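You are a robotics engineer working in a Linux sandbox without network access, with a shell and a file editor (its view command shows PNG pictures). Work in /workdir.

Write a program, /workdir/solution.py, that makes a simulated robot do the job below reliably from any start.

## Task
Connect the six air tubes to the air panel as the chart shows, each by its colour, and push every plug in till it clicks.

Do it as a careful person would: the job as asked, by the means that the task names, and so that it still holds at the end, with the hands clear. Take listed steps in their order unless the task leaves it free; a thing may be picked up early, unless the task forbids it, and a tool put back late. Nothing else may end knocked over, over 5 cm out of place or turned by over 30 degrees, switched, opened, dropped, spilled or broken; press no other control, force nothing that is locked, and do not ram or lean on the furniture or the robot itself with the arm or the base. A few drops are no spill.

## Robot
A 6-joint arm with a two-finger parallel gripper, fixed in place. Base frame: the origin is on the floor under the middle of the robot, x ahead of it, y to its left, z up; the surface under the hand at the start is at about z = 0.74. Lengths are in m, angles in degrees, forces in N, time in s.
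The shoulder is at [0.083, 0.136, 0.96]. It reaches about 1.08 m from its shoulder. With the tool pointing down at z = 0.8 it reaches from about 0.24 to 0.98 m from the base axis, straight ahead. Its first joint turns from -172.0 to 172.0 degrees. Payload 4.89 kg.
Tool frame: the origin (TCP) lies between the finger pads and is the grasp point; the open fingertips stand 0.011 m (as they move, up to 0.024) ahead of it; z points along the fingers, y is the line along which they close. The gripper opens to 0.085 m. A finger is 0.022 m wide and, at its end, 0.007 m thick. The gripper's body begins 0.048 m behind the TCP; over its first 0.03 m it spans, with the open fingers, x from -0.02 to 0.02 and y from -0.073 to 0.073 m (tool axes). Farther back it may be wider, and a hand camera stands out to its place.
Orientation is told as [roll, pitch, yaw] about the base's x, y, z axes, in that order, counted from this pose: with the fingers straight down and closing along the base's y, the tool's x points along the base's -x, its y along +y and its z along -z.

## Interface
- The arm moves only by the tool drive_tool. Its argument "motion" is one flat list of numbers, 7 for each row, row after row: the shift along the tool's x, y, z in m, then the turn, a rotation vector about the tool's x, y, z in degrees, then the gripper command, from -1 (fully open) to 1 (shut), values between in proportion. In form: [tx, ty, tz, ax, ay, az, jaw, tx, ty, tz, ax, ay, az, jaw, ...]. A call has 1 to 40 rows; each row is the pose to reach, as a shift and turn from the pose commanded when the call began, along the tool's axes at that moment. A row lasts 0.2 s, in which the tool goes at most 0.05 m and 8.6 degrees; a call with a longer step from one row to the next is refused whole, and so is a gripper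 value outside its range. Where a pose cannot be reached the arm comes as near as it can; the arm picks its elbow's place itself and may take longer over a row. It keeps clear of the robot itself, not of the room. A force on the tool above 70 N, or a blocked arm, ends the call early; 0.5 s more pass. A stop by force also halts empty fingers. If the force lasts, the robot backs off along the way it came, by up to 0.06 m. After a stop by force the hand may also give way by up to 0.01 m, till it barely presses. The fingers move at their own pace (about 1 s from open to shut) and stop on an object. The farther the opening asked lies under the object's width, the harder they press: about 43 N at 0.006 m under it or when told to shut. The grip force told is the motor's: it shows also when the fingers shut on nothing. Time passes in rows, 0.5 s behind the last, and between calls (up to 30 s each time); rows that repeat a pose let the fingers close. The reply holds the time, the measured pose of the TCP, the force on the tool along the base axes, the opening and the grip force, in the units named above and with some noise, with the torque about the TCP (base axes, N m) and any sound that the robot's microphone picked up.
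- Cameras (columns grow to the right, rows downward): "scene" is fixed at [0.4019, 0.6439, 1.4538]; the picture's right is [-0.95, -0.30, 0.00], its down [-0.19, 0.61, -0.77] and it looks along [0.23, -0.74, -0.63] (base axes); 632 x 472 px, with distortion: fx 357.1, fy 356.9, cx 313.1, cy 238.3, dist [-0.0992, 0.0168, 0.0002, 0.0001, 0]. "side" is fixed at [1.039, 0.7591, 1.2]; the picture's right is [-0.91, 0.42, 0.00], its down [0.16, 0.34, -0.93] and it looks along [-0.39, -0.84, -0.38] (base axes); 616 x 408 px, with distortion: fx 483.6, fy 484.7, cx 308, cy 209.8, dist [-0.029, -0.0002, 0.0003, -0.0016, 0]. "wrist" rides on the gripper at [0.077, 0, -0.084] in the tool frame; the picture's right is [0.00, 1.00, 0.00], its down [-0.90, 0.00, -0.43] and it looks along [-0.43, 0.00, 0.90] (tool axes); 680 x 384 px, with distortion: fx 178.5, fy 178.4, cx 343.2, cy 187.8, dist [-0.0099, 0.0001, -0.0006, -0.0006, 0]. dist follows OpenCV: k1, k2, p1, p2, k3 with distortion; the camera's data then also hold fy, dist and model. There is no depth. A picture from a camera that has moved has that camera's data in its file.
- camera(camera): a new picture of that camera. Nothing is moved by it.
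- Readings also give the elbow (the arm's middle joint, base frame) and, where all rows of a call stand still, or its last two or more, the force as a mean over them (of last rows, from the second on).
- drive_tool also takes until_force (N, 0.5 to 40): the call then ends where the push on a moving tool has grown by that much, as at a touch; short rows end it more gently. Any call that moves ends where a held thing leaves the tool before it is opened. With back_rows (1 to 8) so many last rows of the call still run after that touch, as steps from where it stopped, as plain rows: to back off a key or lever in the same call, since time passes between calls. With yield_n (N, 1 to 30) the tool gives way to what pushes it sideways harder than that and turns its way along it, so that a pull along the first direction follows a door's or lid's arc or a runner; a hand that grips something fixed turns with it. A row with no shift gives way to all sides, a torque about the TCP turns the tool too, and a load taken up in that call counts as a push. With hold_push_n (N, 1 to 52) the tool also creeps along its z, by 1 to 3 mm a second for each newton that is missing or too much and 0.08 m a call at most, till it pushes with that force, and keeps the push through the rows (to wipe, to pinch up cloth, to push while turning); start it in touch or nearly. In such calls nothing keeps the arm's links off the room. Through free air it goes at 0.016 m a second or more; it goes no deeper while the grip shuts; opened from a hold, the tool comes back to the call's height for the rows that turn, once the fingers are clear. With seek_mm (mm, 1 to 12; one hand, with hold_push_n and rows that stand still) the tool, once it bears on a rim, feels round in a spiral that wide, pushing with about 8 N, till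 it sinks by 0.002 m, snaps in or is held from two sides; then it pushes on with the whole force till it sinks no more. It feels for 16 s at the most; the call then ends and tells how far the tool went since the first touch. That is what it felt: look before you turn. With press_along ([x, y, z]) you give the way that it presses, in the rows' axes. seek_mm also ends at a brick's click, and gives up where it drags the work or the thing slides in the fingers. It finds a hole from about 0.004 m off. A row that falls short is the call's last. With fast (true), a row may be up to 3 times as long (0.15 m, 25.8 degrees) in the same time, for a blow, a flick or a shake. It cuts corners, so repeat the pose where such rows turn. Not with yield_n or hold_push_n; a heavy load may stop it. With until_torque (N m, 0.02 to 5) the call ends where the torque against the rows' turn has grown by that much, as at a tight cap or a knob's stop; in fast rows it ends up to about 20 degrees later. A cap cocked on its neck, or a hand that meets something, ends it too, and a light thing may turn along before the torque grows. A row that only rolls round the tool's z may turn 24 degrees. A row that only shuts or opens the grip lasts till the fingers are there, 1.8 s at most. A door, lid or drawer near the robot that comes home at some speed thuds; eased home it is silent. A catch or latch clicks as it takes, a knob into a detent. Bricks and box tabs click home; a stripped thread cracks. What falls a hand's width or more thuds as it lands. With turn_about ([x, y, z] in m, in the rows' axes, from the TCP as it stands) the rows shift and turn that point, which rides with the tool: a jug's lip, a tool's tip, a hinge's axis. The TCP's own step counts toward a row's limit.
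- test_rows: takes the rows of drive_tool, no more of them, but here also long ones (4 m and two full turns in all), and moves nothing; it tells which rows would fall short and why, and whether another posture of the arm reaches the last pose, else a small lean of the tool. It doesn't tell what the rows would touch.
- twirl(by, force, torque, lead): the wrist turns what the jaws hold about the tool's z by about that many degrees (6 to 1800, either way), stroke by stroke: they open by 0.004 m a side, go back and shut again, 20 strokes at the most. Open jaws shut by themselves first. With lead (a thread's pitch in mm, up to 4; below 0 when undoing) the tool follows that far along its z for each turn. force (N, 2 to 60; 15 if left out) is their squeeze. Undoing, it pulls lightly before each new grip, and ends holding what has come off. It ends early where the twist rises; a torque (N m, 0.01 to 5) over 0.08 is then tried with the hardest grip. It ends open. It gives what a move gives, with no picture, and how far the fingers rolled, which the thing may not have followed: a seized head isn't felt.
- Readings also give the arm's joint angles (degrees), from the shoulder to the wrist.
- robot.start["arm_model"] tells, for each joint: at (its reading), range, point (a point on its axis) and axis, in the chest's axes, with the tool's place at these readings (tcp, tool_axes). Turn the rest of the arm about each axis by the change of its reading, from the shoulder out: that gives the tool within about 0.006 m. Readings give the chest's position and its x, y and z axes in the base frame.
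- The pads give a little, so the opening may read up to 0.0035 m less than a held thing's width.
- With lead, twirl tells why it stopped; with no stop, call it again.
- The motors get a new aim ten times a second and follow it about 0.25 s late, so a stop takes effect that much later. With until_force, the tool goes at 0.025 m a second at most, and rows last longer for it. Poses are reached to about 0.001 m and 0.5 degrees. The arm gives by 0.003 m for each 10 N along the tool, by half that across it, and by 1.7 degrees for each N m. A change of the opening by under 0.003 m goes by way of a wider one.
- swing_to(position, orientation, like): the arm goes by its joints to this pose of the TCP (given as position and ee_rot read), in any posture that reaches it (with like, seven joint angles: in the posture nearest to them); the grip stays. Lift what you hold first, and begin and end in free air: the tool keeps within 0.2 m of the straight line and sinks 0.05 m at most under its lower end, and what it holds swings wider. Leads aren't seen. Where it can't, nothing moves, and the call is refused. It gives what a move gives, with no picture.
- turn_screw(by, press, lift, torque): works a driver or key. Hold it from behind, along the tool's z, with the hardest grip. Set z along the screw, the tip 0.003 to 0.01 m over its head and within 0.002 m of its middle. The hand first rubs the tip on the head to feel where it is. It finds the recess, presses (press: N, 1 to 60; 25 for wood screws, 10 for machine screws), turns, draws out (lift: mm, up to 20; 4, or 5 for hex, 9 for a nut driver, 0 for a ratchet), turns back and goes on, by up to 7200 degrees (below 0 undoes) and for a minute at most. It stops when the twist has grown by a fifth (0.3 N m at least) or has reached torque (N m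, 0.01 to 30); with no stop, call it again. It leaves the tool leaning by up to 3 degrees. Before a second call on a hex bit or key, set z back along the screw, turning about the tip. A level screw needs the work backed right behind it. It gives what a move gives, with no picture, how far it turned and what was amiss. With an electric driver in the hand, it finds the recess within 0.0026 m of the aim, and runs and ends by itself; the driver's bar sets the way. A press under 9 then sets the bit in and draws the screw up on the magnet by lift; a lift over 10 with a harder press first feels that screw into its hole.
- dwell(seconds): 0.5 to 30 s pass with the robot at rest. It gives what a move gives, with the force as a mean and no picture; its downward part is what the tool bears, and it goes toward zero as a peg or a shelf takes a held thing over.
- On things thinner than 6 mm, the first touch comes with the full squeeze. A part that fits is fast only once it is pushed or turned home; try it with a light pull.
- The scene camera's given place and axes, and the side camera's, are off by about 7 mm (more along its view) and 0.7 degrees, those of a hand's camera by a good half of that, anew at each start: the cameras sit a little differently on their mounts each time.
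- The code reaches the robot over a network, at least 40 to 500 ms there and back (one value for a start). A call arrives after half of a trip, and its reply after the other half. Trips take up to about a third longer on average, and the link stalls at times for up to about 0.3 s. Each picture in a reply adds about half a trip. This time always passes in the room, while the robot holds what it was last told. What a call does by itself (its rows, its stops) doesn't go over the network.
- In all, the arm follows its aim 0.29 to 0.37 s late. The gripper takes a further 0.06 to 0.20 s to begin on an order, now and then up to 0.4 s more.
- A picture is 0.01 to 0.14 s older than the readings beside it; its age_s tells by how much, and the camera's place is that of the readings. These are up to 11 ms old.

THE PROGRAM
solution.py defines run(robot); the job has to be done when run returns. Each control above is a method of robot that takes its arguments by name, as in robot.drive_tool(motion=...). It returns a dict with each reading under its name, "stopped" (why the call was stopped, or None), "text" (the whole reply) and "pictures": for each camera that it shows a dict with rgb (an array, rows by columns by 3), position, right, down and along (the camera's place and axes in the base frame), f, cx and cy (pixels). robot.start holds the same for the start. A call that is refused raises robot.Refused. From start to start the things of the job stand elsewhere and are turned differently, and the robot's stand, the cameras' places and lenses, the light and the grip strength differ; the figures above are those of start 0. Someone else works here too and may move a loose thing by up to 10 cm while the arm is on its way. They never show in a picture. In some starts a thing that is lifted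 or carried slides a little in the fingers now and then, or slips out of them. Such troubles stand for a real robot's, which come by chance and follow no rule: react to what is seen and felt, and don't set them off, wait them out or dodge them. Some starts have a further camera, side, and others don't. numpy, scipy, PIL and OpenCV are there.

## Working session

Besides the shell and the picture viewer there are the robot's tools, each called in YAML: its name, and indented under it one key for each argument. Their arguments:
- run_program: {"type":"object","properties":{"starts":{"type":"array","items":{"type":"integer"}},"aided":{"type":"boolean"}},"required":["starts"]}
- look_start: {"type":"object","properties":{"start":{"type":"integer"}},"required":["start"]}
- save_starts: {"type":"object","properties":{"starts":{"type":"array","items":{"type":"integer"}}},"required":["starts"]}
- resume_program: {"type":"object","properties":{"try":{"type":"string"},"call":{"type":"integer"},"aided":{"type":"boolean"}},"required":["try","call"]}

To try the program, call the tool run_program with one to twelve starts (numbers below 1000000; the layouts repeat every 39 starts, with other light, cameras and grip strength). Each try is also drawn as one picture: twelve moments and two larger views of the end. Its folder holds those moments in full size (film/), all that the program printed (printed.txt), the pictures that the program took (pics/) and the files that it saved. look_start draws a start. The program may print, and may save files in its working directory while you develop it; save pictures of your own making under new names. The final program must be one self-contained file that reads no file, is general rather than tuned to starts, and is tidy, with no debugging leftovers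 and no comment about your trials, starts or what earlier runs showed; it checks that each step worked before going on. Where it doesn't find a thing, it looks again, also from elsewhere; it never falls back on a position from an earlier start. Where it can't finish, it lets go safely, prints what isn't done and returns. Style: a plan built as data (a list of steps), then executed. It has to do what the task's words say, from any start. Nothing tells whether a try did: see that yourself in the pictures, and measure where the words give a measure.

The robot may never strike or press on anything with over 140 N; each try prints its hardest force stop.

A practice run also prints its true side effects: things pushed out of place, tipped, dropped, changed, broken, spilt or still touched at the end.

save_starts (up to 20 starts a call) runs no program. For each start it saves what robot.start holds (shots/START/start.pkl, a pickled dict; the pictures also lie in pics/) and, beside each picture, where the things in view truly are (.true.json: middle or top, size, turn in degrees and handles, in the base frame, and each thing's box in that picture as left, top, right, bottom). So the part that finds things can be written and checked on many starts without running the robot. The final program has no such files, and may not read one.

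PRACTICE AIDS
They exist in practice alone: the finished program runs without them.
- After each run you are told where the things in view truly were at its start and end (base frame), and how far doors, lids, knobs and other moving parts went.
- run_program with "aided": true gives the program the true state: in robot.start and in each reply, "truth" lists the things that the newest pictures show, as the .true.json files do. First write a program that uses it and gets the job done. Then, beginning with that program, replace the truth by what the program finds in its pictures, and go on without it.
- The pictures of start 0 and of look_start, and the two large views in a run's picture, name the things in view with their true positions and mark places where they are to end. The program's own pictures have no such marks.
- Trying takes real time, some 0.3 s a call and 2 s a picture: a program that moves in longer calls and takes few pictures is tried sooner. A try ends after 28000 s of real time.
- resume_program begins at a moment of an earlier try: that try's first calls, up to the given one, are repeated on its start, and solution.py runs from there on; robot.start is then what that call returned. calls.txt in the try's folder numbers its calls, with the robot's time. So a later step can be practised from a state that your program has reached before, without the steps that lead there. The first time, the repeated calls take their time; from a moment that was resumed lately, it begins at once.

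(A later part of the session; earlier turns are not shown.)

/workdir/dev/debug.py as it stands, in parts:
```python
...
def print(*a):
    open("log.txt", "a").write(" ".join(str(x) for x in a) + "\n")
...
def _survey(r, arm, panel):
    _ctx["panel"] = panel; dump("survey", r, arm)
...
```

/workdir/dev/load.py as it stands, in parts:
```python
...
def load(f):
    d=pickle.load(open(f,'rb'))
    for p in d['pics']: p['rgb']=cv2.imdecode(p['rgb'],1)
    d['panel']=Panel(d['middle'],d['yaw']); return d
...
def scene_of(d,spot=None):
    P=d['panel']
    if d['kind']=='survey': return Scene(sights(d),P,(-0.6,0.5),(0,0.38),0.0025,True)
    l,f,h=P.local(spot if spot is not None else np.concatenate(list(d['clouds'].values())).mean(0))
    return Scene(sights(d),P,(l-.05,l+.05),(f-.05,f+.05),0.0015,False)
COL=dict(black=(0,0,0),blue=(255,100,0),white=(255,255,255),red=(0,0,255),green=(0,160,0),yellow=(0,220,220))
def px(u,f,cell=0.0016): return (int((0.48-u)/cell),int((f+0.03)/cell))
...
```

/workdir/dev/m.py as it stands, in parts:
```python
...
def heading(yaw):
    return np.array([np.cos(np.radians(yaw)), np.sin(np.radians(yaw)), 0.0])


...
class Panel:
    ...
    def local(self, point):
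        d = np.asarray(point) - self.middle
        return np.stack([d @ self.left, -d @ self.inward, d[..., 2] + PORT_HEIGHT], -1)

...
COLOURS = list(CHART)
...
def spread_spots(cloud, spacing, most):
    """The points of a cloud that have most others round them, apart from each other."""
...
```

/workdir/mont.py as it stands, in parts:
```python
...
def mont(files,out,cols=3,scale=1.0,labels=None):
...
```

```bash
cd /workdir && cat dev/p3.py
```

```text
# ---------------------------------------------------------------- taking hold

FINGER_END = 0.0236  # from the TCP to the tips of nearly shut fingers
CARRY_HEIGHT = 0.075
SNAG_FORCE = 6.0  # well under the pull that takes a plug out of its port

# A way to take a piece: its radius, the (opening, slide along it) to choose from,
# where it then lies in tool axes, and the widths that the shut fingers may read.
Grip = namedtuple("Grip", "radius choices hold widths")
SLEEVE_GRIP = Grip(SLEEVE_RADIUS, ((0.022, 0), *product([0.0185], (0, 0.004, -0.004, 0.009, -0.009))),
                   (-0.005, 0.0, 0.0175), (0.011, 0.0165))
TUBE_GRIP = Grip(TUBE_RADIUS, ((0.02, 0), (0.014, 0)), (0.0, 0.0, 0.014), (0.003, 0.0165))
# Roll about the piece, lean along it and twist against it (degrees), from the best to the worst.
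TILTS = [(0, 0, 0), (10, 0, 0), (-10, 0, 0), (0, -12, 0), (0, 0, 10), (0, 0, -10), (10, -12, 0), (-10, -12, 0),
         (18, 0, 0), (-18, 0, 0), (0, -22, 0), (28, 0, 0), (-28, 0, 0), (12, -22, 0), (-12, -22, 0),
         (0, 0, 20), (0, 0, -20)]

# `turn` is the piece's heading from facing the panel; the tool's is `flip` (0 or half a turn) more.
Grasp = namedtuple("Grasp", "cost piece grip position angles opening hold lean turn flip")


def hand_angles(yaw, pitch=0.0, roll=0.0, lean=0.0, outer=Rotation.identity()):
    """The tool's angles round a piece of that yaw and pitch; `outer` turns both once more."""
    turn = outer * Rotation.from_euler("xyz", (roll, pitch, yaw), degrees=True)
    angles = (turn * Rotation.from_euler("y", lean, degrees=True)).as_euler("xyz", degrees=True)
    return wrap(angles, np.array([0.0, 0.0, yaw]))


def hand_points(opening):
    """Points on the outside of the gripper and its camera, in tool axes; the first nine are at the tips."""
    half = opening / 2
    sections = [(FINGER_END, 0.011, half + 0.007), (-0.012, 0.012, half + 0.018), (-0.03, 0.018, half + 0.036),
                (-0.05, 0.02, 0.065), (-0.08, 0.04, 0.068), (-0.14, 0.05, 0.05), (-0.2, 0.06, 0.06)]
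    points = [(i * x, j * y, z) for z, x, y in sections for i in (-1, 0, 1) for j in (-1, 0, 1)]
    points += [(x, y, z) for x in (0.05, 0.105) for y in (-0.045, 0.045) for z in (-0.06, -0.11)]
    return np.array(points + [(-0.085, y, z) for y in (-0.03, 0.03) for z in (-0.07, -0.13)])


def clear_of_panel(panel, position, angles, opening):
    left, front, height = panel.local(position + hand_points(opening) @ tool_axes(angles).T).T
    base = (abs(left) < 0.365) & (front < 0.006) & (height < 0.012)
    blocks = (abs(left) < 0.345) & (front < 0.004) & (height < 0.062)
    knobs = (abs(abs(left) - 0.3) < 0.035) & (front < -0.015) & (height < 0.088)
    chart = (abs(left) < 0.33) & (front < -0.09) & (height < 0.3)
    return not (base | blocks | knobs | chart).any()


def settled(panel, piece, radius):
    """The piece's middle and pitch, mended by what the table allows."""
    pitch, (left, front, height) = -np.degrees(np.arcsin(piece.axis[2])), panel.local(piece.centre)
    if front < TABLE_DEPTH - 0.005:
        if height < radius + 0.0015 and abs(pitch) < 3.5:
            return panel.point(left, front, radius), 0.0
        height = max(height, radius + 0.012 * abs(piece.axis[2]) - 0.0005)
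    return panel.point(left, front, height), pitch


def plan_grasp(arm, scene, piece, grip, turns, flip=0):
    """The best way to take this piece, with its heading counted as one of these turns, or None."""
    panel, grasps = scene.panel, []
    centre, pitch = settled(panel, piece, grip.radius)
    others = scene.others(piece.colour)
    others = others[np.linalg.norm(others - centre, axis=1) < 0.08]
    for turn, (roll, lean, twist) in product(turns, TILTS):
        angles = hand_angles(panel.yaw + turn + twist + flip, -pitch if flip else pitch, roll, lean)
        axes = tool_axes(angles)
        for opening, slide in grip.choices:
            opening += 0.0004 * abs(twist)
            hold = np.add(grip.hold, (slide, 0, 0))
            _, front, height = panel.local(centre + (hand_points(opening)[:9] - hold) @ axes.T).T
            hold[2] += max(0, (0.0003 - height[front < TABLE_DEPTH + 0.002].min(initial=1)) / -axes[2, 2])
            position = centre - axes @ hold
            x, y, z = ((others - position) @ axes).T
            hit = (abs(x) < 0.012) & (abs(y) < opening / 2 + 0.007 + 0.4 * np.maximum(-z, 0)) & (z < FINGER_END - 0.002)
            cost = np.sum(np.minimum(FINGER_END - z[hit], 0.012)) * scene.voxel * 2e9
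            cost += 0.06 * (abs(roll) + abs(lean)) + 0.15 * abs(twist) + 0.15 * (opening < 0.019) + (slide / 0.006) ** 2
            cost += 400 * max(0, hold[2] - 0.0175)
            if hold[2] < FINGER_END - 0.0018:
                grasps.append(Grasp(cost, piece, grip, position, angles, opening, hold, lean, turn + twist, flip))
    for grasp in sorted(grasps, key=lambda grasp: grasp.cost):
        pose = grasp.position, grasp.angles
        if clear_of_panel(panel, *pose, grasp.opening) and arm.reaches(*pose):
            return grasp
    return None


def check_held(arm, grasp):
    if not grasp.grip.widths[0] < arm.width < grasp.grip.widths[1]:
        raise Trouble(f"the fingers, {1000 * arm.width:.0f} mm apart, don't hold the {grasp.piece.colour} tube as meant")


def pick(arm, panel, grasp):
    """Takes the piece; the grasp that is returned tells where it lies in the fingers."""
    position, angles, down = grasp.position, grasp.angles, tool_axes(grasp.angles)[:, 2]
    arm.opening = grasp.opening
    over = position - 0.02 * down + 0.04 * UP
    arm.follow([(np.r_[over[:2], max(over[2], panel.table_z + 0.115)], angles), (over, angles)], step=0.03, rest=2)
    arm.move(position - 0.02 * down, angles, step=0.005, until_force=SNAG_FORCE, rest=2)
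    if np.linalg.norm(position - 0.02 * down - arm.position) > 0.006:
        raise Trouble(f"the way down to the {grasp.piece.colour} tube is barred")
    arm.move(position, angles, step=0.002, until_force=8, rest=2)
    short = (position - arm.position) @ arm.axes
    arm.grip(0.0)
    check_held(arm, grasp)
    hold = grasp.hold + short * (1, 0, 1) + (0, 0, 0.001)
    if grasp.grip is SLEEVE_GRIP and hold[2] > FINGER_END:
        raise Trouble(f"the fingers don't get round the {grasp.piece.colour} plug")
    return grasp._replace(hold=hold)


# ---------------------------------------------------------------- carrying

def tube_length(colour):
    left, right = CHART[colour]
    return PORTS[left] - PORTS[right] + 0.24


def held_place(arm, panel, grasp):
    return panel.local(arm.position + arm.axes @ grasp.hold)


def air_pose(arm, panel, grasp, place, turn, pitch=0):
    """The tool's pose with the held piece at this place; far out the fingers point outward, or it stays handier."""
    point = panel.point(*place)
    for _ in range(20):
        for tilt in range(0, 31 if place[2] < 0.15 else 51, 10):
            outer = Rotation.from_rotvec(-tilt * heading(yaw_of(point) + 90), degrees=True)
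            angles = hand_angles(panel.yaw + turn + grasp.flip, -pitch if grasp.flip else pitch, 0, grasp.lean, outer)
            position = point - tool_axes(angles) @ grasp.hold
            if arm.reaches(position, angles):
                return position, angles
        point = handier(point)
    raise Trouble(f"the {grasp.piece.colour} tube can't be carried that way")


def level_angles(arm, panel, grasp, place, turn):
    """The tool's angles with the held piece level at this place, rolled as far as the arm needs."""
    for roll in (0, 8, -8, 16, -16, 24, -24, 30):
        angles = hand_angles(panel.yaw + turn, roll=roll, lean=grasp.lean)
        if arm.reaches(panel.point(*place) - tool_axes(angles) @ grasp.hold, angles):
            return angles
    return None


def carry(arm, panel, grasp, path, gently=False, rest=1):
    """Takes the held piece through a list of (place, turn[, pitch]); `gently` ends it where the tube is caught."""
    options = {"until_force": SNAG_FORCE} if gently else {}
    poses = [air_pose(arm, panel, grasp, *point) for point in path]
    while not arm.follow(poses, step=0.015, turn=6, rest=rest, **options):
        check_held(arm, grasp)
        if "force" in arm.stopped:
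            raise Trouble(f"the {grasp.piece.colour} tube is caught")
        gaps = [np.linalg.norm(position - arm.position) for position, _ in poses]
        if len(poses) == 1:
            break
        poses = poses[min(int(np.argmin(gaps)) + 1, len(poses) - 1):]
    check_held(arm, grasp)


def lift_out(arm, panel, grasp, length):
    """Raises the held end till this length of tube behind it is out from among the others."""
    left, front, height = held_place(arm, panel, grasp)
    behind = left - 0.1 * heading(grasp.turn)[1]
    path = [((left, max(front, 0.05), height + 0.08), grasp.turn), ((behind, 0.5 * front + 0.06, length + 0.03), grasp.turn)]
    carry(arm, panel, grasp, path, gently=True)


def lay_out(arm, panel, grasp, length, head, turn):
    """Lays the hanging tube down in a straight line, on top of the others, till the held end is over `head`."""
    ahead, along = heading(turn)[:2]
    way = np.array([along, -ahead])
    carry(arm, panel, grasp, [((*(head - (length - 0.03) * way), length + 0.03), turn)], rest=5)
    carry(arm, panel, grasp, [((*(head - share * way), 0.09 + share), turn) for share in (0.5 * length, 0.02)]
          + [((*head, CARRY_HEIGHT), turn)])


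def clearest(scene, colour, places):
    """Which of these places (left, front) has least of other tubes round it; early ones are preferred."""
    others = scene.panel.local(scene.others(colour))[:, :2]
    crowd = [ramp(np.linalg.norm(others - place, axis=1), 0.04, 0.015).sum() for place in places]
    return int(np.argmin(np.add(crowd, 2 * np.arange(len(places)))))


def set_down(arm, panel, grasp):
    """Lowers the held piece till it rests on something."""
    height = held_place(arm, panel, grasp)[2]
    tips = (arm.position + hand_points(LOOK_OPENING)[:9] @ arm.axes.T)[:, 2].min() - panel.table_z
    arm.shift(-min(height - grasp.grip.radius, tips - 0.002) * UP, step=0.005, until_force=3)


def let_go(arm, panel):
    """Opens the fingers and takes them up, clear of the tubes."""
    arm.grip(max(0.02, arm.opening, min(arm.width + 0.004, 0.03)))
    arm.move(arm.position - 0.03 * arm.axes[:, 2], step=0.01, rest=0)
    left, front, height = panel.local(arm.position)
    arm.move(arm.within_reach(panel.point(left, max(front, 0.04), max(height, 0.15)), arm.angles), rest=0)


# ---------------------------------------------------------------- plugging in

def push(arm, panel):
    """Feels for the hole and pushes; True if the plug clicks."""
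    mark = len(arm.sounds)
    arm.drive([(arm.position, arm.angles)] * 3, hold_push_n=18, seek_mm=6,
              press_along=[float(v) for v in panel.inward @ arm.axes])
    arm.shift(0.00015 * arm.force, rest=2)
    return arm.heard("snap", mark) > 0


def take_at_port(arm, panel, colour, port, front):
    """Grips the plug that stands in this port squarely by its sleeve."""
    plug = Piece(colour, panel.point(PORTS[port], front, PORT_HEIGHT), panel.inward, 1.0)
    grasp = Grasp(0.0, plug, SLEEVE_GRIP, None, None, 0.019, np.array(SLEEVE_GRIP.hold), 0, 0, 0)
    angles = level_angles(arm, panel, grasp, (PORTS[port], SEATED - 0.004, PORT_HEIGHT), 0)
    if angles is None:
        raise Trouble(f"{port} is out of reach")
    arm.grip(grasp.opening)
    arm.move(plug.centre - tool_axes(angles) @ grasp.hold, angles, step=0.003, until_force=SNAG_FORCE, rest=2)
    arm.grip(0.0)
    check_held(arm, grasp)
    return grasp


def insert(arm, panel, grasp, port):
    """Pushes the held plug into the port; one that sticks half way is gripped anew, in line with the bore."""
    left = PORTS[port]
    for off in (0.0, 0.004, -0.004):
        angles = level_angles(arm, panel, grasp, (left, SEATED - 0.004, PORT_HEIGHT), 0)
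        if angles is None:
            raise Trouble(f"{port} is out of reach")
        position = panel.point(left, TIP_END + 0.009, PORT_HEIGHT + off) - tool_axes(angles) @ grasp.hold
        arm.move(position, angles, step=0.005, until_force=SNAG_FORCE, rest=2)
        if np.linalg.norm(arm.position - position) > 0.005:
            raise Trouble(f"the way to {port} is barred")
        arm.move(position, angles, rest=2)
        check_held(arm, grasp)
        if push(arm, panel):
            return
        check_held(arm, grasp)
        front = held_place(arm, panel, grasp)[1]
        if SEATED - 0.006 < front < TIP_END - 0.004:
            grasp = take_at_port(arm, panel, grasp.piece.colour, port, max(front, SEATED))
            if push(arm, panel):
                return
        arm.shift(-0.02 * panel.inward, step=0.005)
    raise Trouble(f"the plug doesn't click into {port}")


def holds_fast(arm, panel):
    """Whether the held plug stays in its port under a light pull."""
    start = arm.position
    arm.shift(-0.005 * panel.inward, step=0.0005, until_force=5)
    fast = "force" in arm.stopped
    arm.move(start, step=0.002, until_force=SNAG_FORCE)
    return fast


# ---------------------------------------------------------------- the job

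# One plug to put in. `side` is 1 for the left port of its tube and -1 for the right one.
Step = namedtuple("Step", "colour port side")
# The short tubes spring straight, and the wrist can only bend them to the left from there.
# The long ones start at the left, so that their tails lie where the table is widest.
FIRST_SIDE = {"black": 1, "blue": 1, "green": 1, "yellow": 1, "red": -1, "white": -1}
MOST_TRIES, MOST_TRIES_PER_TUBE = 45, 12
RELAY_COST, FAILURE_COST, CROWDED = 12.0, 7.0, 14.0


def tail_left(colour, side):
    """Where along the panel a tube's free plug comes to lie when the other is in the port at this side."""
    return PORTS[CHART[colour][side < 0]] - side * (tube_length(colour) - 0.105)


def can_take(arm, panel, left, front, turn):
    """Whether the tool comes straight down on a plug that lies on the table here."""
    return arm.reaches(panel.point(left, front, 0.025), np.array([0, 0, panel.yaw + turn]))


def tube_steps(arm, panel, colour):
    """A tube's two steps; it starts at the right if its tail would otherwise lie too near the robot."""
    side = FIRST_SIDE[colour]
    if side > 0 and not all(can_take(arm, panel, tail_left(colour, side) - 0.02, front, -90) for front in (0.07, 0.22)):
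        side = -1
    return [Step(colour, CHART[colour][s < 0], s) for s in (side, -side)]


class Job:
    """What is done so far, and the ways to do the next step."""

    def __init__(self, arm, panel):
        self.arm, self.panel = arm, panel
        self.steps = {colour: tube_steps(arm, panel, colour) for colour in COLOURS}
        self.done, self.doubted, self.failures = set(), set(), []
        self.tries, self.relays = dict.fromkeys(COLOURS, 0), dict.fromkeys(COLOURS, 0)
        self.checked, self.held = len(arm.sounds), None

    def open_steps(self, colour):
        return [step for step in self.steps[colour] if step not in self.done]

    def review(self, scene):
        """Takes back the steps whose plug has left its port, and doubts all if one was heard to but none is seen."""
        gone = {step for step in self.done | self.doubted if scene.in_port(step.colour, step.port) < 0.6
                and inspect(self.arm, self.panel, self.panel.point(PORTS[step.port], 0.03, PORT_HEIGHT), 0)
                .in_port(step.colour, step.port) < 0.6}
        if self.arm.heard("pop", self.checked) and not gone:
            self.doubted |= self.done
        self.checked = len(self.arm.sounds)
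        self.doubted -= gone
        self.done -= gone | self.doubted
        for steps in self.steps.values():
            self.doubted |= {step for step in steps if step not in self.done
                             and scene.in_port(step.colour, step.port) > 0.8}

    def ways(self, scene, step):
        """Grasps that bring this step on, the best first: by a plug, or by the tube to lay it anew."""
        loose = len(self.open_steps(step.colour)) == 2
        found = []
        for plug in scene.plugs(step.colour)[:3]:
            grasp = plan_grasp(self.arm, scene, plug, SLEEVE_GRIP, self.turns(plug, step))
            if grasp:
                found.append(self.rated(grasp, min(grasp.cost, CROWDED) + 30 * max(0, 0.85 - plug.fit)))
        if min([grasp.cost for grasp in found], default=np.inf) > RELAY_COST:
            found += self.tube_ways(scene, step, loose)
        return sorted(found, key=lambda grasp: grasp.cost)

    def turns(self, plug, step):
        """The wrist's turns to take this plug at; a tube that is in at one end has to bend the right way."""
        turn = yaw_of(plug.axis) - self.panel.yaw
        if len(self.open_steps(step.colour)) == 2:
            return sorted({wrap(turn, 30), wrap(turn, -30)})
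        return [wrap(turn, 100 * step.side)]

    def tube_ways(self, scene, step, loose):
        cloud, rated = scene.clouds[step.colour], []
        if not len(cloud):
            return []
        other = CHART[step.colour][step.side > 0]
        root = np.median(cloud, axis=0) if loose else self.panel.port(other)
        for piece in scene.stretches(step.colour):
            away = np.linalg.norm(piece.centre - root)
            if self.panel.local(piece.centre)[1] < TABLE_DEPTH - 0.012 and (loose or away > 0.1):
                rated.append((away, piece._replace(axis=piece.axis * np.sign(piece.axis @ (piece.centre - root)))))
        farthest, found = max([away for away, _ in rated], default=0), []
        for away, piece in sorted(rated, key=lambda pair: -pair[0])[:20]:
            turn = yaw_of(piece.axis) - self.panel.yaw
            turn = wrap(turn, -60 if loose else 100 * step.side)
            grasp = plan_grasp(self.arm, scene, piece, TUBE_GRIP, [turn], -180 * np.sign(turn) * (abs(turn) > 120))
            if grasp:
                cost = RELAY_COST - 1 + 3 * self.relays[step.colour] + grasp.cost + 30 * (farthest - away)
                found.append(self.rated(grasp, cost))
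        return found

    def rated(self, grasp, cost):
        repeats = sum(np.linalg.norm(grasp.piece.centre - spot) < 0.015 for spot in self.failures)
        return grasp._replace(cost=cost + FAILURE_COST * repeats)

    def barred(self, scene, step):
        """Whether another tube lies where the plug has to go."""
        left, front, height = self.panel.local(scene.others(step.colour)).T
        return np.sum((abs(left - PORTS[step.port]) < 0.014) & (abs(front - 0.03) < 0.018) & (abs(height - 0.045) < 0.02)) > 8

    def rank(self, scene, colour):
        """The lower, the sooner: a begun tube, then those that may fall off the table or be walled in."""
        steps = self.open_steps(colour)
        if len(steps) == 1 or self.doubted & set(steps):
            return -100 + 20 * self.barred(scene, steps[0]) + 15 * self.tries[colour]
        ways = self.ways(scene, steps[0])
        if not ways:
            return 100
        near, far = np.percentile(self.panel.local(scene.clouds[colour])[:, 1], (4, 96))
        urgency = 10 * far + 8 * ramp(far, 0.2, 0.26) + 6 * ramp(near, 0.05, 0.02)
        delay = 20 * any(self.barred(scene, step) for step in steps) + self.tries[colour]
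        return 0.6 * ways[0].cost - urgency + delay + 0.4 * list(FIRST_SIDE).index(colour)

    def plan(self, scene):
        """The steps that are still to do, in the order that suits this scene."""
        colours = [c for c in COLOURS if self.open_steps(c) and self.tries[c] < MOST_TRIES_PER_TUBE]
        begun = [c for c in colours if len(self.open_steps(c)) == 1
                 and self.tries[c] < (2 if self.barred(scene, self.open_steps(c)[0]) else 6)]
        order = begun + sorted(set(colours) - set(begun), key=COLOURS.index if begun else lambda c: self.rank(scene, c))
        return [step for colour in order for step in sorted(self.open_steps(colour), key=lambda s: s not in self.doubted)]

    def attempt(self, scene, step):
        """One try at a step; whatever comes of it, the hand ends empty and clear."""
        self.tries[step.colour] += 1
        self.held = grasp = None
        try:
            if step in self.doubted:
                self.press_home(step)
            else:
                grasp = next(iter(self.ways(scene, step)), None)
                if grasp is None:
                    raise Trouble(f"no way is seen to take the {step.colour} tube")
                (self.connect if grasp.grip is SLEEVE_GRIP else self.lay_anew)(scene, step, grasp)
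        except Trouble as trouble:
            print(f"{step.port}: {trouble}")
            if grasp:
                self.failures.append(grasp.piece.centre)
            if self.held and self.arm.width > self.held[0].grip.widths[0]:
                self.put_back(scene, *self.held)
        let_go(self.arm, self.panel)

    def take(self, grasp):
        """Picks the piece up and notes where it can go back to."""
        grasp = pick(self.arm, self.panel, grasp)
        self.held = grasp, held_place(self.arm, self.panel, grasp)[:2], grasp.turn
        return grasp

    def put_back(self, scene, grasp, place, turn):
        """Sets the held piece down near this place, where it is easy to take again."""
        arm, panel = self.arm, self.panel
        shifts = [(0, 0), (0.03, 0), (-0.03, 0), (0, 0.03), (0, -0.03), (0.06, 0), (-0.06, 0)]
        places = [np.clip(place + shift, (-0.55, 0.07), (0.41, 0.22)) for shift in shifts]
        left, front, height = held_place(arm, panel, grasp)
        path = [((left, max(front, 0.06), max(height, CARRY_HEIGHT)), arm.angles[2] - panel.yaw - grasp.flip),
                ((*places[clearest(scene, grasp.piece.colour, places)], CARRY_HEIGHT), turn)]
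        with suppress(Trouble):
            carry(arm, panel, grasp, path, gently=True)
        set_down(arm, panel, grasp)

    def connect(self, scene, step, grasp):
        """Takes a plug and puts it in. A tube's first plug draws it out and lays it on top of the others."""
        arm, panel, port, side = self.arm, self.panel, PORTS[step.port], step.side
        near = inspect(arm, panel, grasp.piece.centre, grasp.turn)
        plug = refine_plug(near.sights, panel, grasp.piece, 0.003, 0.15)
        grasp = plan_grasp(arm, near, plug, SLEEVE_GRIP, self.turns(plug, step))
        if plug.fit < 0.65 or grasp is None:
            raise Trouble(f"the {step.colour} plug isn't there to be taken")
        if grasp.cost > CROWDED + 5 * (self.tries[step.colour] - 1):
            raise Trouble(f"other tubes crowd the {step.colour} plug")
        grasp = self.take(grasp)
        left, front, _ = held_place(arm, panel, grasp)
        if len(self.open_steps(step.colour)) == 2:
            length, head = tube_length(step.colour), np.array([port + 0.05 * side, 0.14])
            tails = [(tail_left(step.colour, side), lane) for lane in (0.088, 0.07, 0.105, 0.055, 0.12, 0.135)]
            slant = np.degrees((head[1] - tails[clearest(scene, step.colour, tails)][1]) / (length - 0.03))
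            lift_out(arm, panel, grasp, length)
            lay_out(arm, panel, grasp, length, head, (90 + slant) * side)
            self.held = grasp, head, 90 * side
            path = [((port + 0.04 * side, 0.085, CARRY_HEIGHT), 45 * side)]
        else:
            bow = 0.08 * side * ramp(abs(grasp.turn), 90, 180)
            path = [((left, max(front, 0.045), CARRY_HEIGHT), grasp.turn),
                    ((0.5 * (left + port) + bow, 0.5 * front + 0.04, CARRY_HEIGHT), 0.5 * grasp.turn)]
        carry(arm, panel, grasp, path + [((port, 0.045, CARRY_HEIGHT), 0)], gently=True)
        insert(arm, panel, grasp, step.port)
        self.done.add(step)
        self.tries[step.colour] = self.relays[step.colour] = 0

    def lay_anew(self, scene, step, grasp):
        """Takes the tube where it can be taken and lays it so that a plug lies free on the table."""
        arm, panel, side, length = self.arm, self.panel, step.side, tube_length(step.colour)
        self.relays[step.colour] += 1
        grasp = self.take(grasp)
        left, front, _ = held_place(arm, panel, grasp)
        if len(self.open_steps(step.colour)) == 2:
            middle = np.median(scene.clouds[step.colour], axis=0)
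            behind = min(length, 0.5 * length + np.linalg.norm(grasp.piece.centre - middle))
            ends = product((-0.35, -0.39, -0.27, -0.19), (0.13, 0.1, 0.16, 0.19))
            ends = np.array([end for end in ends if can_take(arm, panel, *end, -90)] + [(-0.1, 0.13)])
            head = ends[clearest(scene, step.colour, ends)] + (length - behind, 0)
            lift_out(arm, panel, grasp, behind)
            lay_out(arm, panel, grasp, behind, head, -90)
        else:
            root = PORTS[CHART[step.colour][side > 0]]
            reach = np.hypot(left - root, front)
            to_plug = [np.linalg.norm(plug.centre - grasp.piece.centre) for plug in scene.plugs(step.colour)]
            held = max([reach] + [length - gap for gap in to_plug if gap < 0.12]) - 0.03
            bends = np.radians(np.roll([102, 110, 94, 85], 1 - self.relays[step.colour]))
            radius = np.minimum(held / bends, 0.12)
            onward = np.c_[side * np.sin(bends), np.cos(bends)]
            heads = np.c_[root + side * radius * (1 - np.cos(bends)), 0.03 + radius * np.sin(bends)]
            heads += (held - radius * bends)[:, None] * onward
            best = clearest(scene, step.colour, heads + (length - 0.03 - held) * onward)
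            turn, top = side * (180 - np.degrees(bends[best])), PORT_HEIGHT + 0.55 * reach
            path = [((left, 0.95 * front, 0.05), grasp.turn),
                    ((root + 0.68 * (left - root), 0.68 * front, top), grasp.turn, -30),
                    ((root + 0.8 * (heads[best, 0] - root), 0.8 * heads[best, 1], top), turn, -30),
                    ((*heads[best], CARRY_HEIGHT), turn, -15), ((*heads[best], 0.055), turn)]
            carry(arm, panel, grasp, path, gently=True)
        set_down(arm, panel, grasp)

    def press_home(self, step):
        """Pushes a plug that stands in its port with no click to vouch for it, and tries it with a pull."""
        arm, panel, port = self.arm, self.panel, PORTS[step.port]
        self.doubted.remove(step)
        arm.opening = 0.019
        arm.follow([(panel.point(port, front, 0.115), (0, 0, panel.yaw)) for front in (0.06, 0.025)])
        grasp = take_at_port(arm, panel, step.colour, step.port, SEATED + 0.002)
        if not (push(arm, panel) or holds_fast(arm, panel)):
            self.held = grasp, np.array([port, 0.14]), 90 * step.side
            arm.shift(-0.02 * panel.inward, step=0.005)
            insert(arm, panel, grasp, step.port)
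        self.done.add(step)


def run(robot):
    arm = Arm(robot)
    try:
        panel = locate_panel(arm, [View(picture) for picture in robot.start["pictures"].values()])
        panel = calibrate(arm, panel)
    except Trouble as trouble:
        print(f"No tube is connected: {trouble}.")
        return
    job = Job(arm, panel)
    for _ in range(MOST_TRIES):
        scene = survey(arm, panel)
        job.review(scene)
        plan = job.plan(scene)
        if not plan:
            break
        job.attempt(scene, plan[0])
    arm.move(panel.point(0, 0.2, 0.25), (0, 0, panel.yaw))
    missing = [f"{step.colour} to {step.port}" for colour in COLOURS for step in job.open_steps(colour)]
    print("Not done: " + ", ".join(missing) + "." if missing else "All twelve plugs clicked in.")
```

```bash
cd /workdir && cat dev/debug.py && cat dev/expB.py && cat dev/mk.py && cat dev/seq.py && cat dev/t22.py && cat dev/film.py && cat dev/load.py && ls runs && df -h . | tail -1
```

```text
import pickle, time, builtins, traceback
np.set_printoptions(precision=1, suppress=True, linewidth=200)
_count, _rb, _ctx = [0], [None], {}
def print(*a):
    open("log.txt", "a").write(" ".join(str(x) for x in a) + "\n")
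def dump(kind, scene, arm, spot=None):
    _count[0] += 1
    pics = [dict(s.view.picture, rgb=cv2.imencode(".png", s.view.rgb)[1]) for s in scene.sights]
    pickle.dump(dict(kind=kind, pics=pics, middle=scene.panel.middle, yaw=scene.panel.yaw, mount=arm.mount, spot=spot),
                open("%02d_%s.pkl" % (_count[0], kind), "wb"))
class _Counted:
    def __init__(self, robot):
        self._robot, self.calls = robot, 0
    def __getattr__(self, name):
        thing = getattr(self._robot, name)
        if name in ("start", "Refused"):
            return thing
        def call(**k):
            self.calls += 1
            r = thing(**k)
            st = r.get("stopped") or ""
            who = [f.name for f in traceback.extract_stack()[-7:-1] if f.name not in ("drive", "follow", "move", "shift", "call", "w")][-2:]
            if (st and "it sank" not in st) or (r.get("heard") and r["heard"] != "snap"):
                P = _ctx.get("panel")
                print("     ! call", self.calls, who, st[:75], "| heard", r.get("heard"), "F", np.array(r.get("force", [0])), P and "position" in r and P.local(np.array(r["position"])) * 1000)
            return r
        return call
def _wrap(name, after, owner=None):
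    space = globals()
    f = getattr(owner, name) if owner else space[name]
    def w(*a, **k):
        r = f(*a, **k)
        after(r, *a, **k)
        return r
    setattr(owner, name, w) if owner else space.__setitem__(name, w)
def _mm(P, p): return P.local(p) * 1000
def _survey(r, arm, panel):
    _ctx["panel"] = panel; dump("survey", r, arm)
_wrap("survey", _survey)
_wrap("inspect", lambda r, arm, panel, spot, turn: dump("near", r, arm, spot))
_wrap("plan", lambda r, job, scene: r and print("%02d" % _count[0], r[0].colour, r[0].port, "call", _rb[0].calls, "next", [s.colour for s in r[1:] if s == job.steps[s.colour][1] and s.colour != r[0].colour], "doubted" * (r[0] in job.doubted)), Job)
_pick = pick
def pick(arm, panel, g):
    print("   pick", "plug" if g.grip is SLEEVE_GRIP else "TUBE", _mm(panel, g.piece.centre), "fit %.2f turn %.0f pitch %.1f cost %.1f" % (g.piece.fit, g.turn, -np.degrees(np.arcsin(g.piece.axis[2])), g.cost), "rp", g.angles[:2], "open %.1f" % (g.opening * 1000), g.hold * 1000)
    r = _pick(arm, panel, g)
    if np.linalg.norm(r.hold - g.hold) > 0.0025 or not 0.013 < arm.width < 0.0146: print("   hold", r.hold * 1000, "width %.1f" % (arm.width * 1000))
    _ctx["grasp"] = r
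    return r
_wrap("take_at_port", lambda r, *a: (_ctx.__setitem__("grasp", r), print("   regrip")))
_wrap("push", lambda r, arm, panel: print("   push", r, (lambda p: (p - (ROW[abs(ROW - p[0]).argmin()], 0, PORT_HEIGHT)) * 1000)(held_place(arm, panel, _ctx["grasp"])), "roll %.0f w %.1f" % (arm.angles[0], arm.width * 1000)))
_wrap("set_down", lambda r, arm, panel, g: print("   set down", held_place(arm, panel, g) * 1000))
_run = run
def run(robot):
    t = time.time()
    _rb[0] = _Counted(robot)
    try:
        _run(_rb[0])
    except Exception:
        print(traceback.format_exc()); raise
    L = open("log.txt").read().splitlines()
    builtins.print(L[-1], "rounds", sum(l[:2].isdigit() for l in L), "%.0f s" % (time.time() - t))


def run(robot):
    import pickle
    d = pickle.load(open("/workdir/runs/017_start52/01_survey.pkl", "rb"))
    robot.start.setdefault("arm_model", pickle.load(open("/workdir/shots/13/start.pkl", "rb"))["arm_model"])
    panel, arm = Panel(d["middle"], d["yaw"]), Arm(robot)
    arm.opening = 0.0
    grasp = Grasp(0, Piece("green", None, None, 1), SLEEVE_GRIP, None, None, 0.02, np.array(SLEEVE_GRIP.hold), 0, 86, 0)
    left, front, height = held_place(arm, panel, grasp)
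    a, b = np.array([left, front, height + 0.08]), np.array([left - 0.1, 0.5 * front + 0.06, 0.475])
    c = np.array([-0.385, 0.088, 0.475])
    for k, p in enumerate([a] + [a + (b - a) * s for s in (0.25, 0.5, 0.75, 1)] + [b + (c - b) * s for s in (0.15, 0.3, 0.6)]):
        carry(arm, panel, grasp, [(p, 86)])
        r = robot.camera(camera="scene")
        cv2.imwrite("s%d.png" % k, r["pictures"]["scene"]["rgb"][..., ::-1])
        print(k, np.round(p, 2), arm.sounds[-1], r.get("heard"))
import sys
s=''.join(open('dev/%s.py'%p).read() for p in ('p1','p2','p3'))
open('dev/m.py','w').write(s)
if len(sys.argv)>1: open('solution.py','w').write(s+''.join(open('dev/%s.py'%p).read() for p in sys.argv[1:] if p!='final'))
from load import *
fs=sorted(glob.glob('runs/%s/*_survey.pkl'%sys.argv[1]))
if len(sys.argv)>2: fs=[f for f in fs if str(int(f.split('/')[-1].split('_')[0])) in sys.argv[2:]]
mont([top(load(f)) for f in fs],'view/a.png',cols=3,labels=[f.split('/')[-1][:3] for f in fs])
from load import *
import time
for a in sys.argv[1:]:
    r,k=a.split(':'); f=sorted(glob.glob('runs/%s/*_survey.pkl'%r))[int(k)]
    d=load(f); sc=scene_of(d); P=d['panel']; arm=fake_arm(int(r.split('start')[1])%39); job=Job(arm,P)
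    job.done={s for c in COLOURS for s in job.steps[c] if sc.in_port(c,s.port)>0.7}
    t=time.time(); plan=job.plan(sc); print(a,[s.colour[:2]+':'+s.port.split()[1] for s in plan],'%.1fs'%(time.time()-t))
    for c in COLOURS:
        st=job.open_steps(c)
        if st: print('  ',c,'rank %.1f'%job.rank(sc,c),[('P' if g.grip is SLEEVE_GRIP else 'T','%.1f'%g.cost,str(P.local(g.piece.centre)*1000),round(g.turn),str(g.angles[:2])) for g in job.ways(sc,st[0])[:2]])
import sys,glob,cv2; sys.path.insert(0,'/workdir'); from mont import mont
fs=sorted(glob.glob('runs/%s/s*.png'%sys.argv[1]),key=lambda f:int(f.split('/')[-1][1:-4]))
x0,y0,x1,y1=[int(v) for v in sys.argv[2:6]] if len(sys.argv)>2 else (0,0,632,472)
k=470/(x1-x0)
mont([cv2.resize(cv2.imread(f)[y0:y1,x0:x1],None,fx=k,fy=k,interpolation=cv2.INTER_CUBIC) for f in fs],'view/a.png',cols=4,labels=[f.split('/')[-1][:-4] for f in fs])
import sys,glob,pickle; sys.path.insert(0,'/workdir/dev'); sys.path.insert(0,'/workdir')
from m import *; from data import toolpose; from mont import mont
np.set_printoptions(precision=1,suppress=True,linewidth=160)
def load(f):
    d=pickle.load(open(f,'rb'))
    for p in d['pics']: p['rgb']=cv2.imdecode(p['rgb'],1)
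    d['panel']=Panel(d['middle'],d['yaw']); return d
def sights(d): return [Sight(View(p,d['mount']),d['panel'],*toolpose(p)) for p in d['pics']]
def gmask(v):
    t,R=toolpose(v.picture); op=np.ones(v.rgb.shape[:2],np.float32)
    for o in GRIPPER_OUTLINES: cv2.fillConvexPoly(op,cv2.convexHull(v.project(np.r_[o,np.multiply(o,(1,-1,1))]@R.T+t).astype(np.int32)),0)
    return op
def top(d,cell=0.0016):
    """one-viewpoint-per-column mosaic"""
    P=d['panel']; front,left=np.meshgrid(np.arange(-0.03,0.37,cell),np.arange(0.48,-0.52,-cell),indexing='ij')
    pts=P.point(left,front,0.012); acc=np.zeros(pts.shape);W=np.zeros(pts.shape[:2])
    for p in d['pics']:
        v=View(p,d['mount']); im=v.sample(np.dstack([p['rgb'].astype(np.float32),gmask(v)]),pts)
        w=(im[...,3]>0.99)/np.linalg.norm(pts-v.origin,axis=-1)**(60)*(1 if P.local(v.origin)[1]<0.15 else 1e-30)
        acc+=im[...,:3]*w[...,None];W+=w
    return np.uint8(acc/(W[...,None]+1e-30))[...,::-1].copy()
class FakeRobot:
    def test_rows(s,motion): return {'text':'ok'}
    def __init__(s): s.start=pickle.load(open('/workdir/shots/0/start.pkl','rb'))
def fake_arm(start=0):
    r=FakeRobot(); r.start=pickle.load(open('/workdir/shots/%d/start.pkl'%start,'rb')); return Arm(r)
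def scene_of(d,spot=None):
    P=d['panel']
    if d['kind']=='survey': return Scene(sights(d),P,(-0.6,0.5),(0,0.38),0.0025,True)
    l,f,h=P.local(spot if spot is not None else np.concatenate(list(d['clouds'].values())).mean(0))
    return Scene(sights(d),P,(l-.05,l+.05),(f-.05,f+.05),0.0015,False)
COL=dict(black=(0,0,0),blue=(255,100,0),white=(255,255,255),red=(0,0,255),green=(0,160,0),yellow=(0,220,220))
def px(u,f,cell=0.0016): return (int((0.48-u)/cell),int((f+0.03)/cell))
def cloudpic(sc,shape):
    im=np.full(shape,150,np.uint8); im2=im.copy(); P=sc.panel
    for c,cl in sc.clouds.items():
        for u,fr,h in P.local(cl): cv2.circle(im,px(u,fr),1,COL[c],-1); cv2.circle(im2,(px(u,0)[0],int(120-h/0.0016)),1,COL[c],-1)
    return im,im2
def mark(im,sc,plugs):
    for p in plugs:
        a=sc.panel.local(p.centre); b=sc.panel.local(p.centre+0.04*p.axis)
        cv2.arrowedLine(im,px(*a[:2]),px(*b[:2]),(255,0,255),1); cv2.putText(im,'%s%.2f'%(p.colour[0],p.fit),px(a[0],a[1]-.012),0,0.35,(128,0,128),1)
003_start0
004_start0
005_start0
006_start0
007_start0
007_start1
007_start10
007_start11
007_start2
007_start3
007_start4
007_start5
007_start6
007_start7
007_start8
007_start9
008_start13
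008_start15
008_start24
008_start25
008_start29
008_start38
010_start1
010_start10
010_start3
010_start8
011_start0
011_start17
012_start0
012_start1
012_start10
012_start3
012_start8
013_start0
013_start1
013_start10
013_start3
014_start3
015_start24
015_start3
016_start17
016_start24
016_start38
017_start41
017_start42
017_start44
017_start52
017_start56
017_start64
017_start66
017_start77
018_start52
/dev/vda        252G  5.4G   76G   7% /
```

```bash
cd /workdir && python3 dev/seq.py 017_start52 1 3 5 7 9 11 && head -40 runs/017_start52/log.txt
```

```text
01 green VALVE C call 37 next ['black', 'white', 'blue', 'yellow', 'red'] 
   pick plug [266.1 119.4   6.7] fit 1.05 turn 86 pitch -1.6 cost 0.3 rp [0. 0.] open 22.0 [-5.   0.  17.5]
     ! call 51 ['lay_out', 'carry']  | heard thud, thud F [-0.2 -0.1 -0.7] [-385.2   87.9  491.9]
   push True [-0.8 11.9  0.2] roll -1 w 13.3
03 green FLAP BACK call 82 next ['black', 'blue', 'white', 'red', 'yellow'] 
FLAP BACK: other tubes crowd the green plug
05 green FLAP BACK call 113 next ['black', 'blue', 'white', 'red', 'yellow'] 
   pick plug [-175.   179.9    6.9] fit 0.65 turn -102 pitch 0.9 cost 9.6 rp [-10.   0.] open 18.5 [-9.   0.  19.7]
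FLAP BACK: the fingers, 5 mm apart, don't hold the green tube as meant
07 green FLAP BACK call 148 next ['black', 'blue', 'white', 'red', 'yellow'] 
FLAP BACK: other tubes crowd the green plug
09 green FLAP BACK call 179 next ['black', 'blue', 'white', 'red', 'yellow'] 
   pick TUBE [-302.2  188.7    7.3] fit 1.00 turn -94 pitch 1.8 cost 14.6 rp [-18.    1.8] open 14.0 [ 0.   0.  21.1]
   hold [-1.   0.  22.2] width 5.6
   set down [-345.7  108.6    3.4]
10 green FLAP BACK call 208 next ['black', 'blue', 'white', 'red', 'yellow'] 
   pick plug [-347.5  167.7    6.7] fit 1.02 turn -86 pitch -0.9 cost 0.1 rp [0. 0.] open 22.0 [-5.   0.  17.5]
   push True [-0.7 14.1  0.5] roll -0 w 14.1
12 black REGULATOR OUT call 248 next ['yellow', 'white', 'red', 'blue'] 
   pick plug [335.4 173.4   5.7] fit 1.10 turn 86 pitch -0.7 cost 0.3 rp [0. 0.] open 22.0 [-5.   0.  17.5]
   push True [-0.3 11.3  0.1] roll 23 w 13.7
14 black VALVE P call 292 next ['blue', 'white', 'red', 'yellow'] 
   pick plug [-60.1 145.9  13.2] fit 0.91 turn -88 pitch -4.1 cost 2.9 rp [-28.   -4.1] open 18.5 [-5.   0.  18.9]
   push False [-0.9 16.4  4. ] roll 0 w 13.4
   regrip
   push True [-1.3 11.2  0.5] roll -2 w 13.6
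16 yellow VALVE D call 337 next ['red', 'white', 'blue'] 
   pick plug [125.8 206.2   6.4] fit 0.99 turn 91 pitch -0.6 cost 0.0 rp [0. 0.] open 22.0 [-5.   0.  17.5]
   push True [-0.5 12.6 -0.2] roll -1 w 13.5
18 yellow EJECTOR AIR call 381 next ['blue', 'white', 'red'] 
   pick plug [-404.4  181.7    7. ] fit 1.02 turn -80 pitch -1.3 cost 0.0 rp [0. 0.] open 22.0 [-5.   0.  17.5]
   push True [-0.2 11.9  0.4] roll -0 w 13.5
20 red FLAP FOLD call 421 next ['white', 'blue'] 
   pick plug [243.9  78.2   7.3] fit 1.04 turn 91 pitch -0.2 cost 0.5 rp [0. 0.] open 22.0 [-5.   0.  17.5]
   push True [-0.5 12.1  0.5] roll -1 w 14.0
22 red VALVE E call 464 next ['blue', 'white'] 
   pick plug [-121.9  310.1   -5. ] fit 1.00 turn 167 pitch 13.0 cost 1.3 rp [10. 13.] open 18.5 [-1.   0.  17.5]
   push False [-1.1 16.4  3.2] roll 0 w 13.6
   regrip
   push True [-1.  11.8 -0.7] roll -3 w 13.6
```

View /workdir/view/a.png

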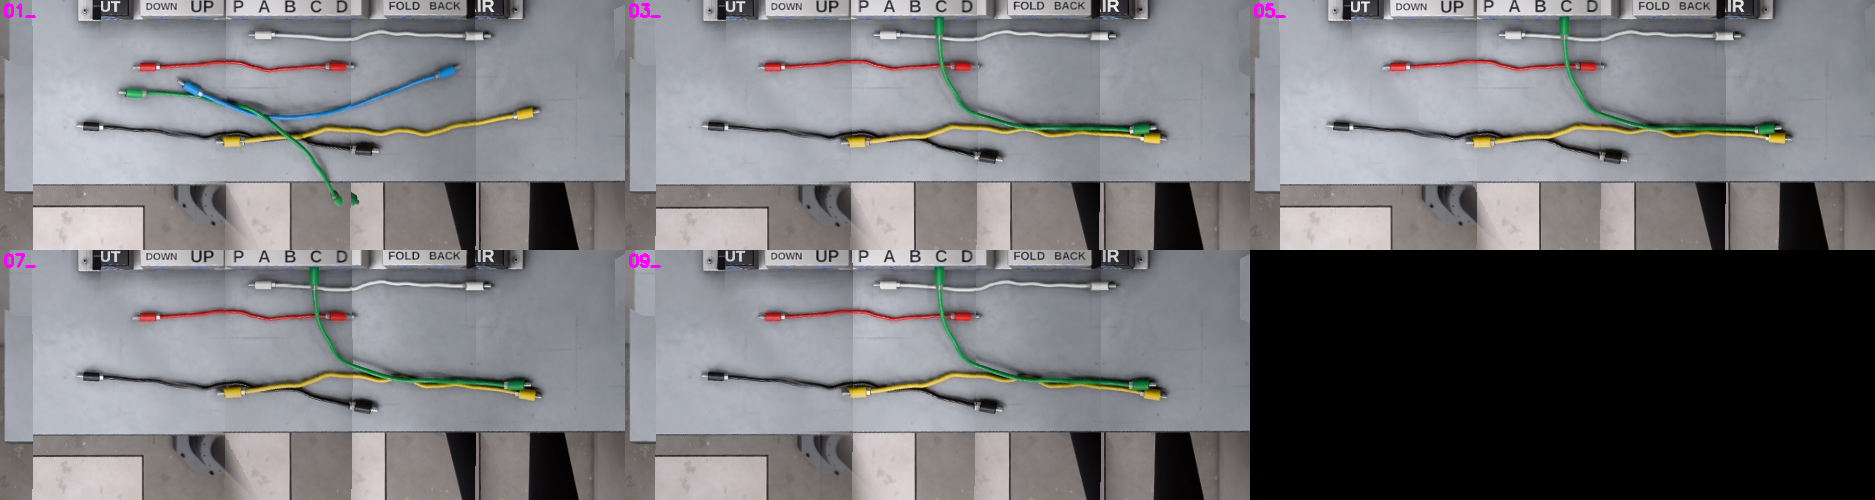

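```bash
cd /workdir && cat > dev/t30.py <<'E'
from load import *
import time
def covers(sc, upper, lower):
    top, under = sc.clouds[upper], sc.clouds[lower]
    if not len(top) or not len(under): return top[:0]
    tree = cKDTree(under[:, :2])
    gap, nearest = tree.query(top[:, :2])
    top = top[(gap > 0.002) & (gap < 0.015) & (top[:, 2] > under[nearest, 2] - 0.0)]
    steps = np.array([length * heading(yaw)[:2] for length in (0.008, 0.012, 0.017, 0.023) for yaw in range(0, 180, 10)])
    sides = [tree.query(top[:, None, :2] + way * steps)[0] < 0.002 for way in (1, -1)]
    return top[(sides[0] & sides[1]).any(1)]
ims=[]
for a in sys.argv[1:]:
    r,k=(a.split(':')+['0'])[:2]; f=sorted(glob.glob('runs/%s/*_survey.pkl'%r))[int(k)]
    d=load(f); sc=scene_of(d); P=d['panel']; cell=0.0011; im=top(d,cell); t=time.time(); out=[]
    for u in COLOURS:
        for l in COLOURS:
            if u!=l:
                pts=covers(sc,u,l)
                if len(pts):
                    out.append('%s>%s:%d'%(u[:3],l[:3],len(pts)))
                    for p in spread_spots(pts,0.03,4):
                        n=(np.linalg.norm(pts-p,axis=1)<0.03).sum(); q=P.local(p)
                        if n>=3:
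                            cv2.circle(im,px(q[0],q[1],cell),12,COL[u],1); cv2.putText(im,'%s>%s%d'%(u[:3],l[:3],n),px(q[0],q[1]-0.016-0.01*(u<l),cell),0,0.35,(200,0,200),1)
    print(a,out,'%.2f'%(time.time()-t)); ims.append(im[10:330])
mont(ims,'view/a.png',cols=2,labels=sys.argv[1:])
E
python3 dev/t30.py 017_start52 017_start41 017_start42 017_start44 017_start56 017_start64 017_start66 017_start77
```

```text
017_start52 ['bla>yel:4', 'gre>bla:11', 'gre>blu:16', 'gre>yel:2', 'yel>bla:79'] 0.11
017_start41 ['bla>whi:12', 'blu>red:1', 'whi>gre:25', 'red>blu:27', 'red>whi:24', 'red>gre:4', 'gre>red:9'] 0.14
017_start42 ['bla>gre:24', 'gre>bla:27', 'yel>bla:41'] 0.10
017_start44 ['blu>red:19', 'whi>red:9', 'gre>yel:2', 'yel>gre:26'] 0.11
017_start56 ['blu>yel:12', 'whi>blu:15', 'yel>gre:17'] 0.10
017_start64 ['bla>yel:1', 'whi>bla:11', 'whi>red:26', 'whi>yel:9', 'red>blu:3', 'red>gre:20', 'yel>blu:20'] 0.11
017_start66 ['whi>gre:9', 'red>whi:25', 'gre>blu:18', 'gre>whi:9'] 0.07
017_start77 ['blu>whi:34', 'blu>gre:50', 'whi>blu:1', 'whi>gre:13', 'red>blu:8', 'gre>blu:10'] 0.14
```

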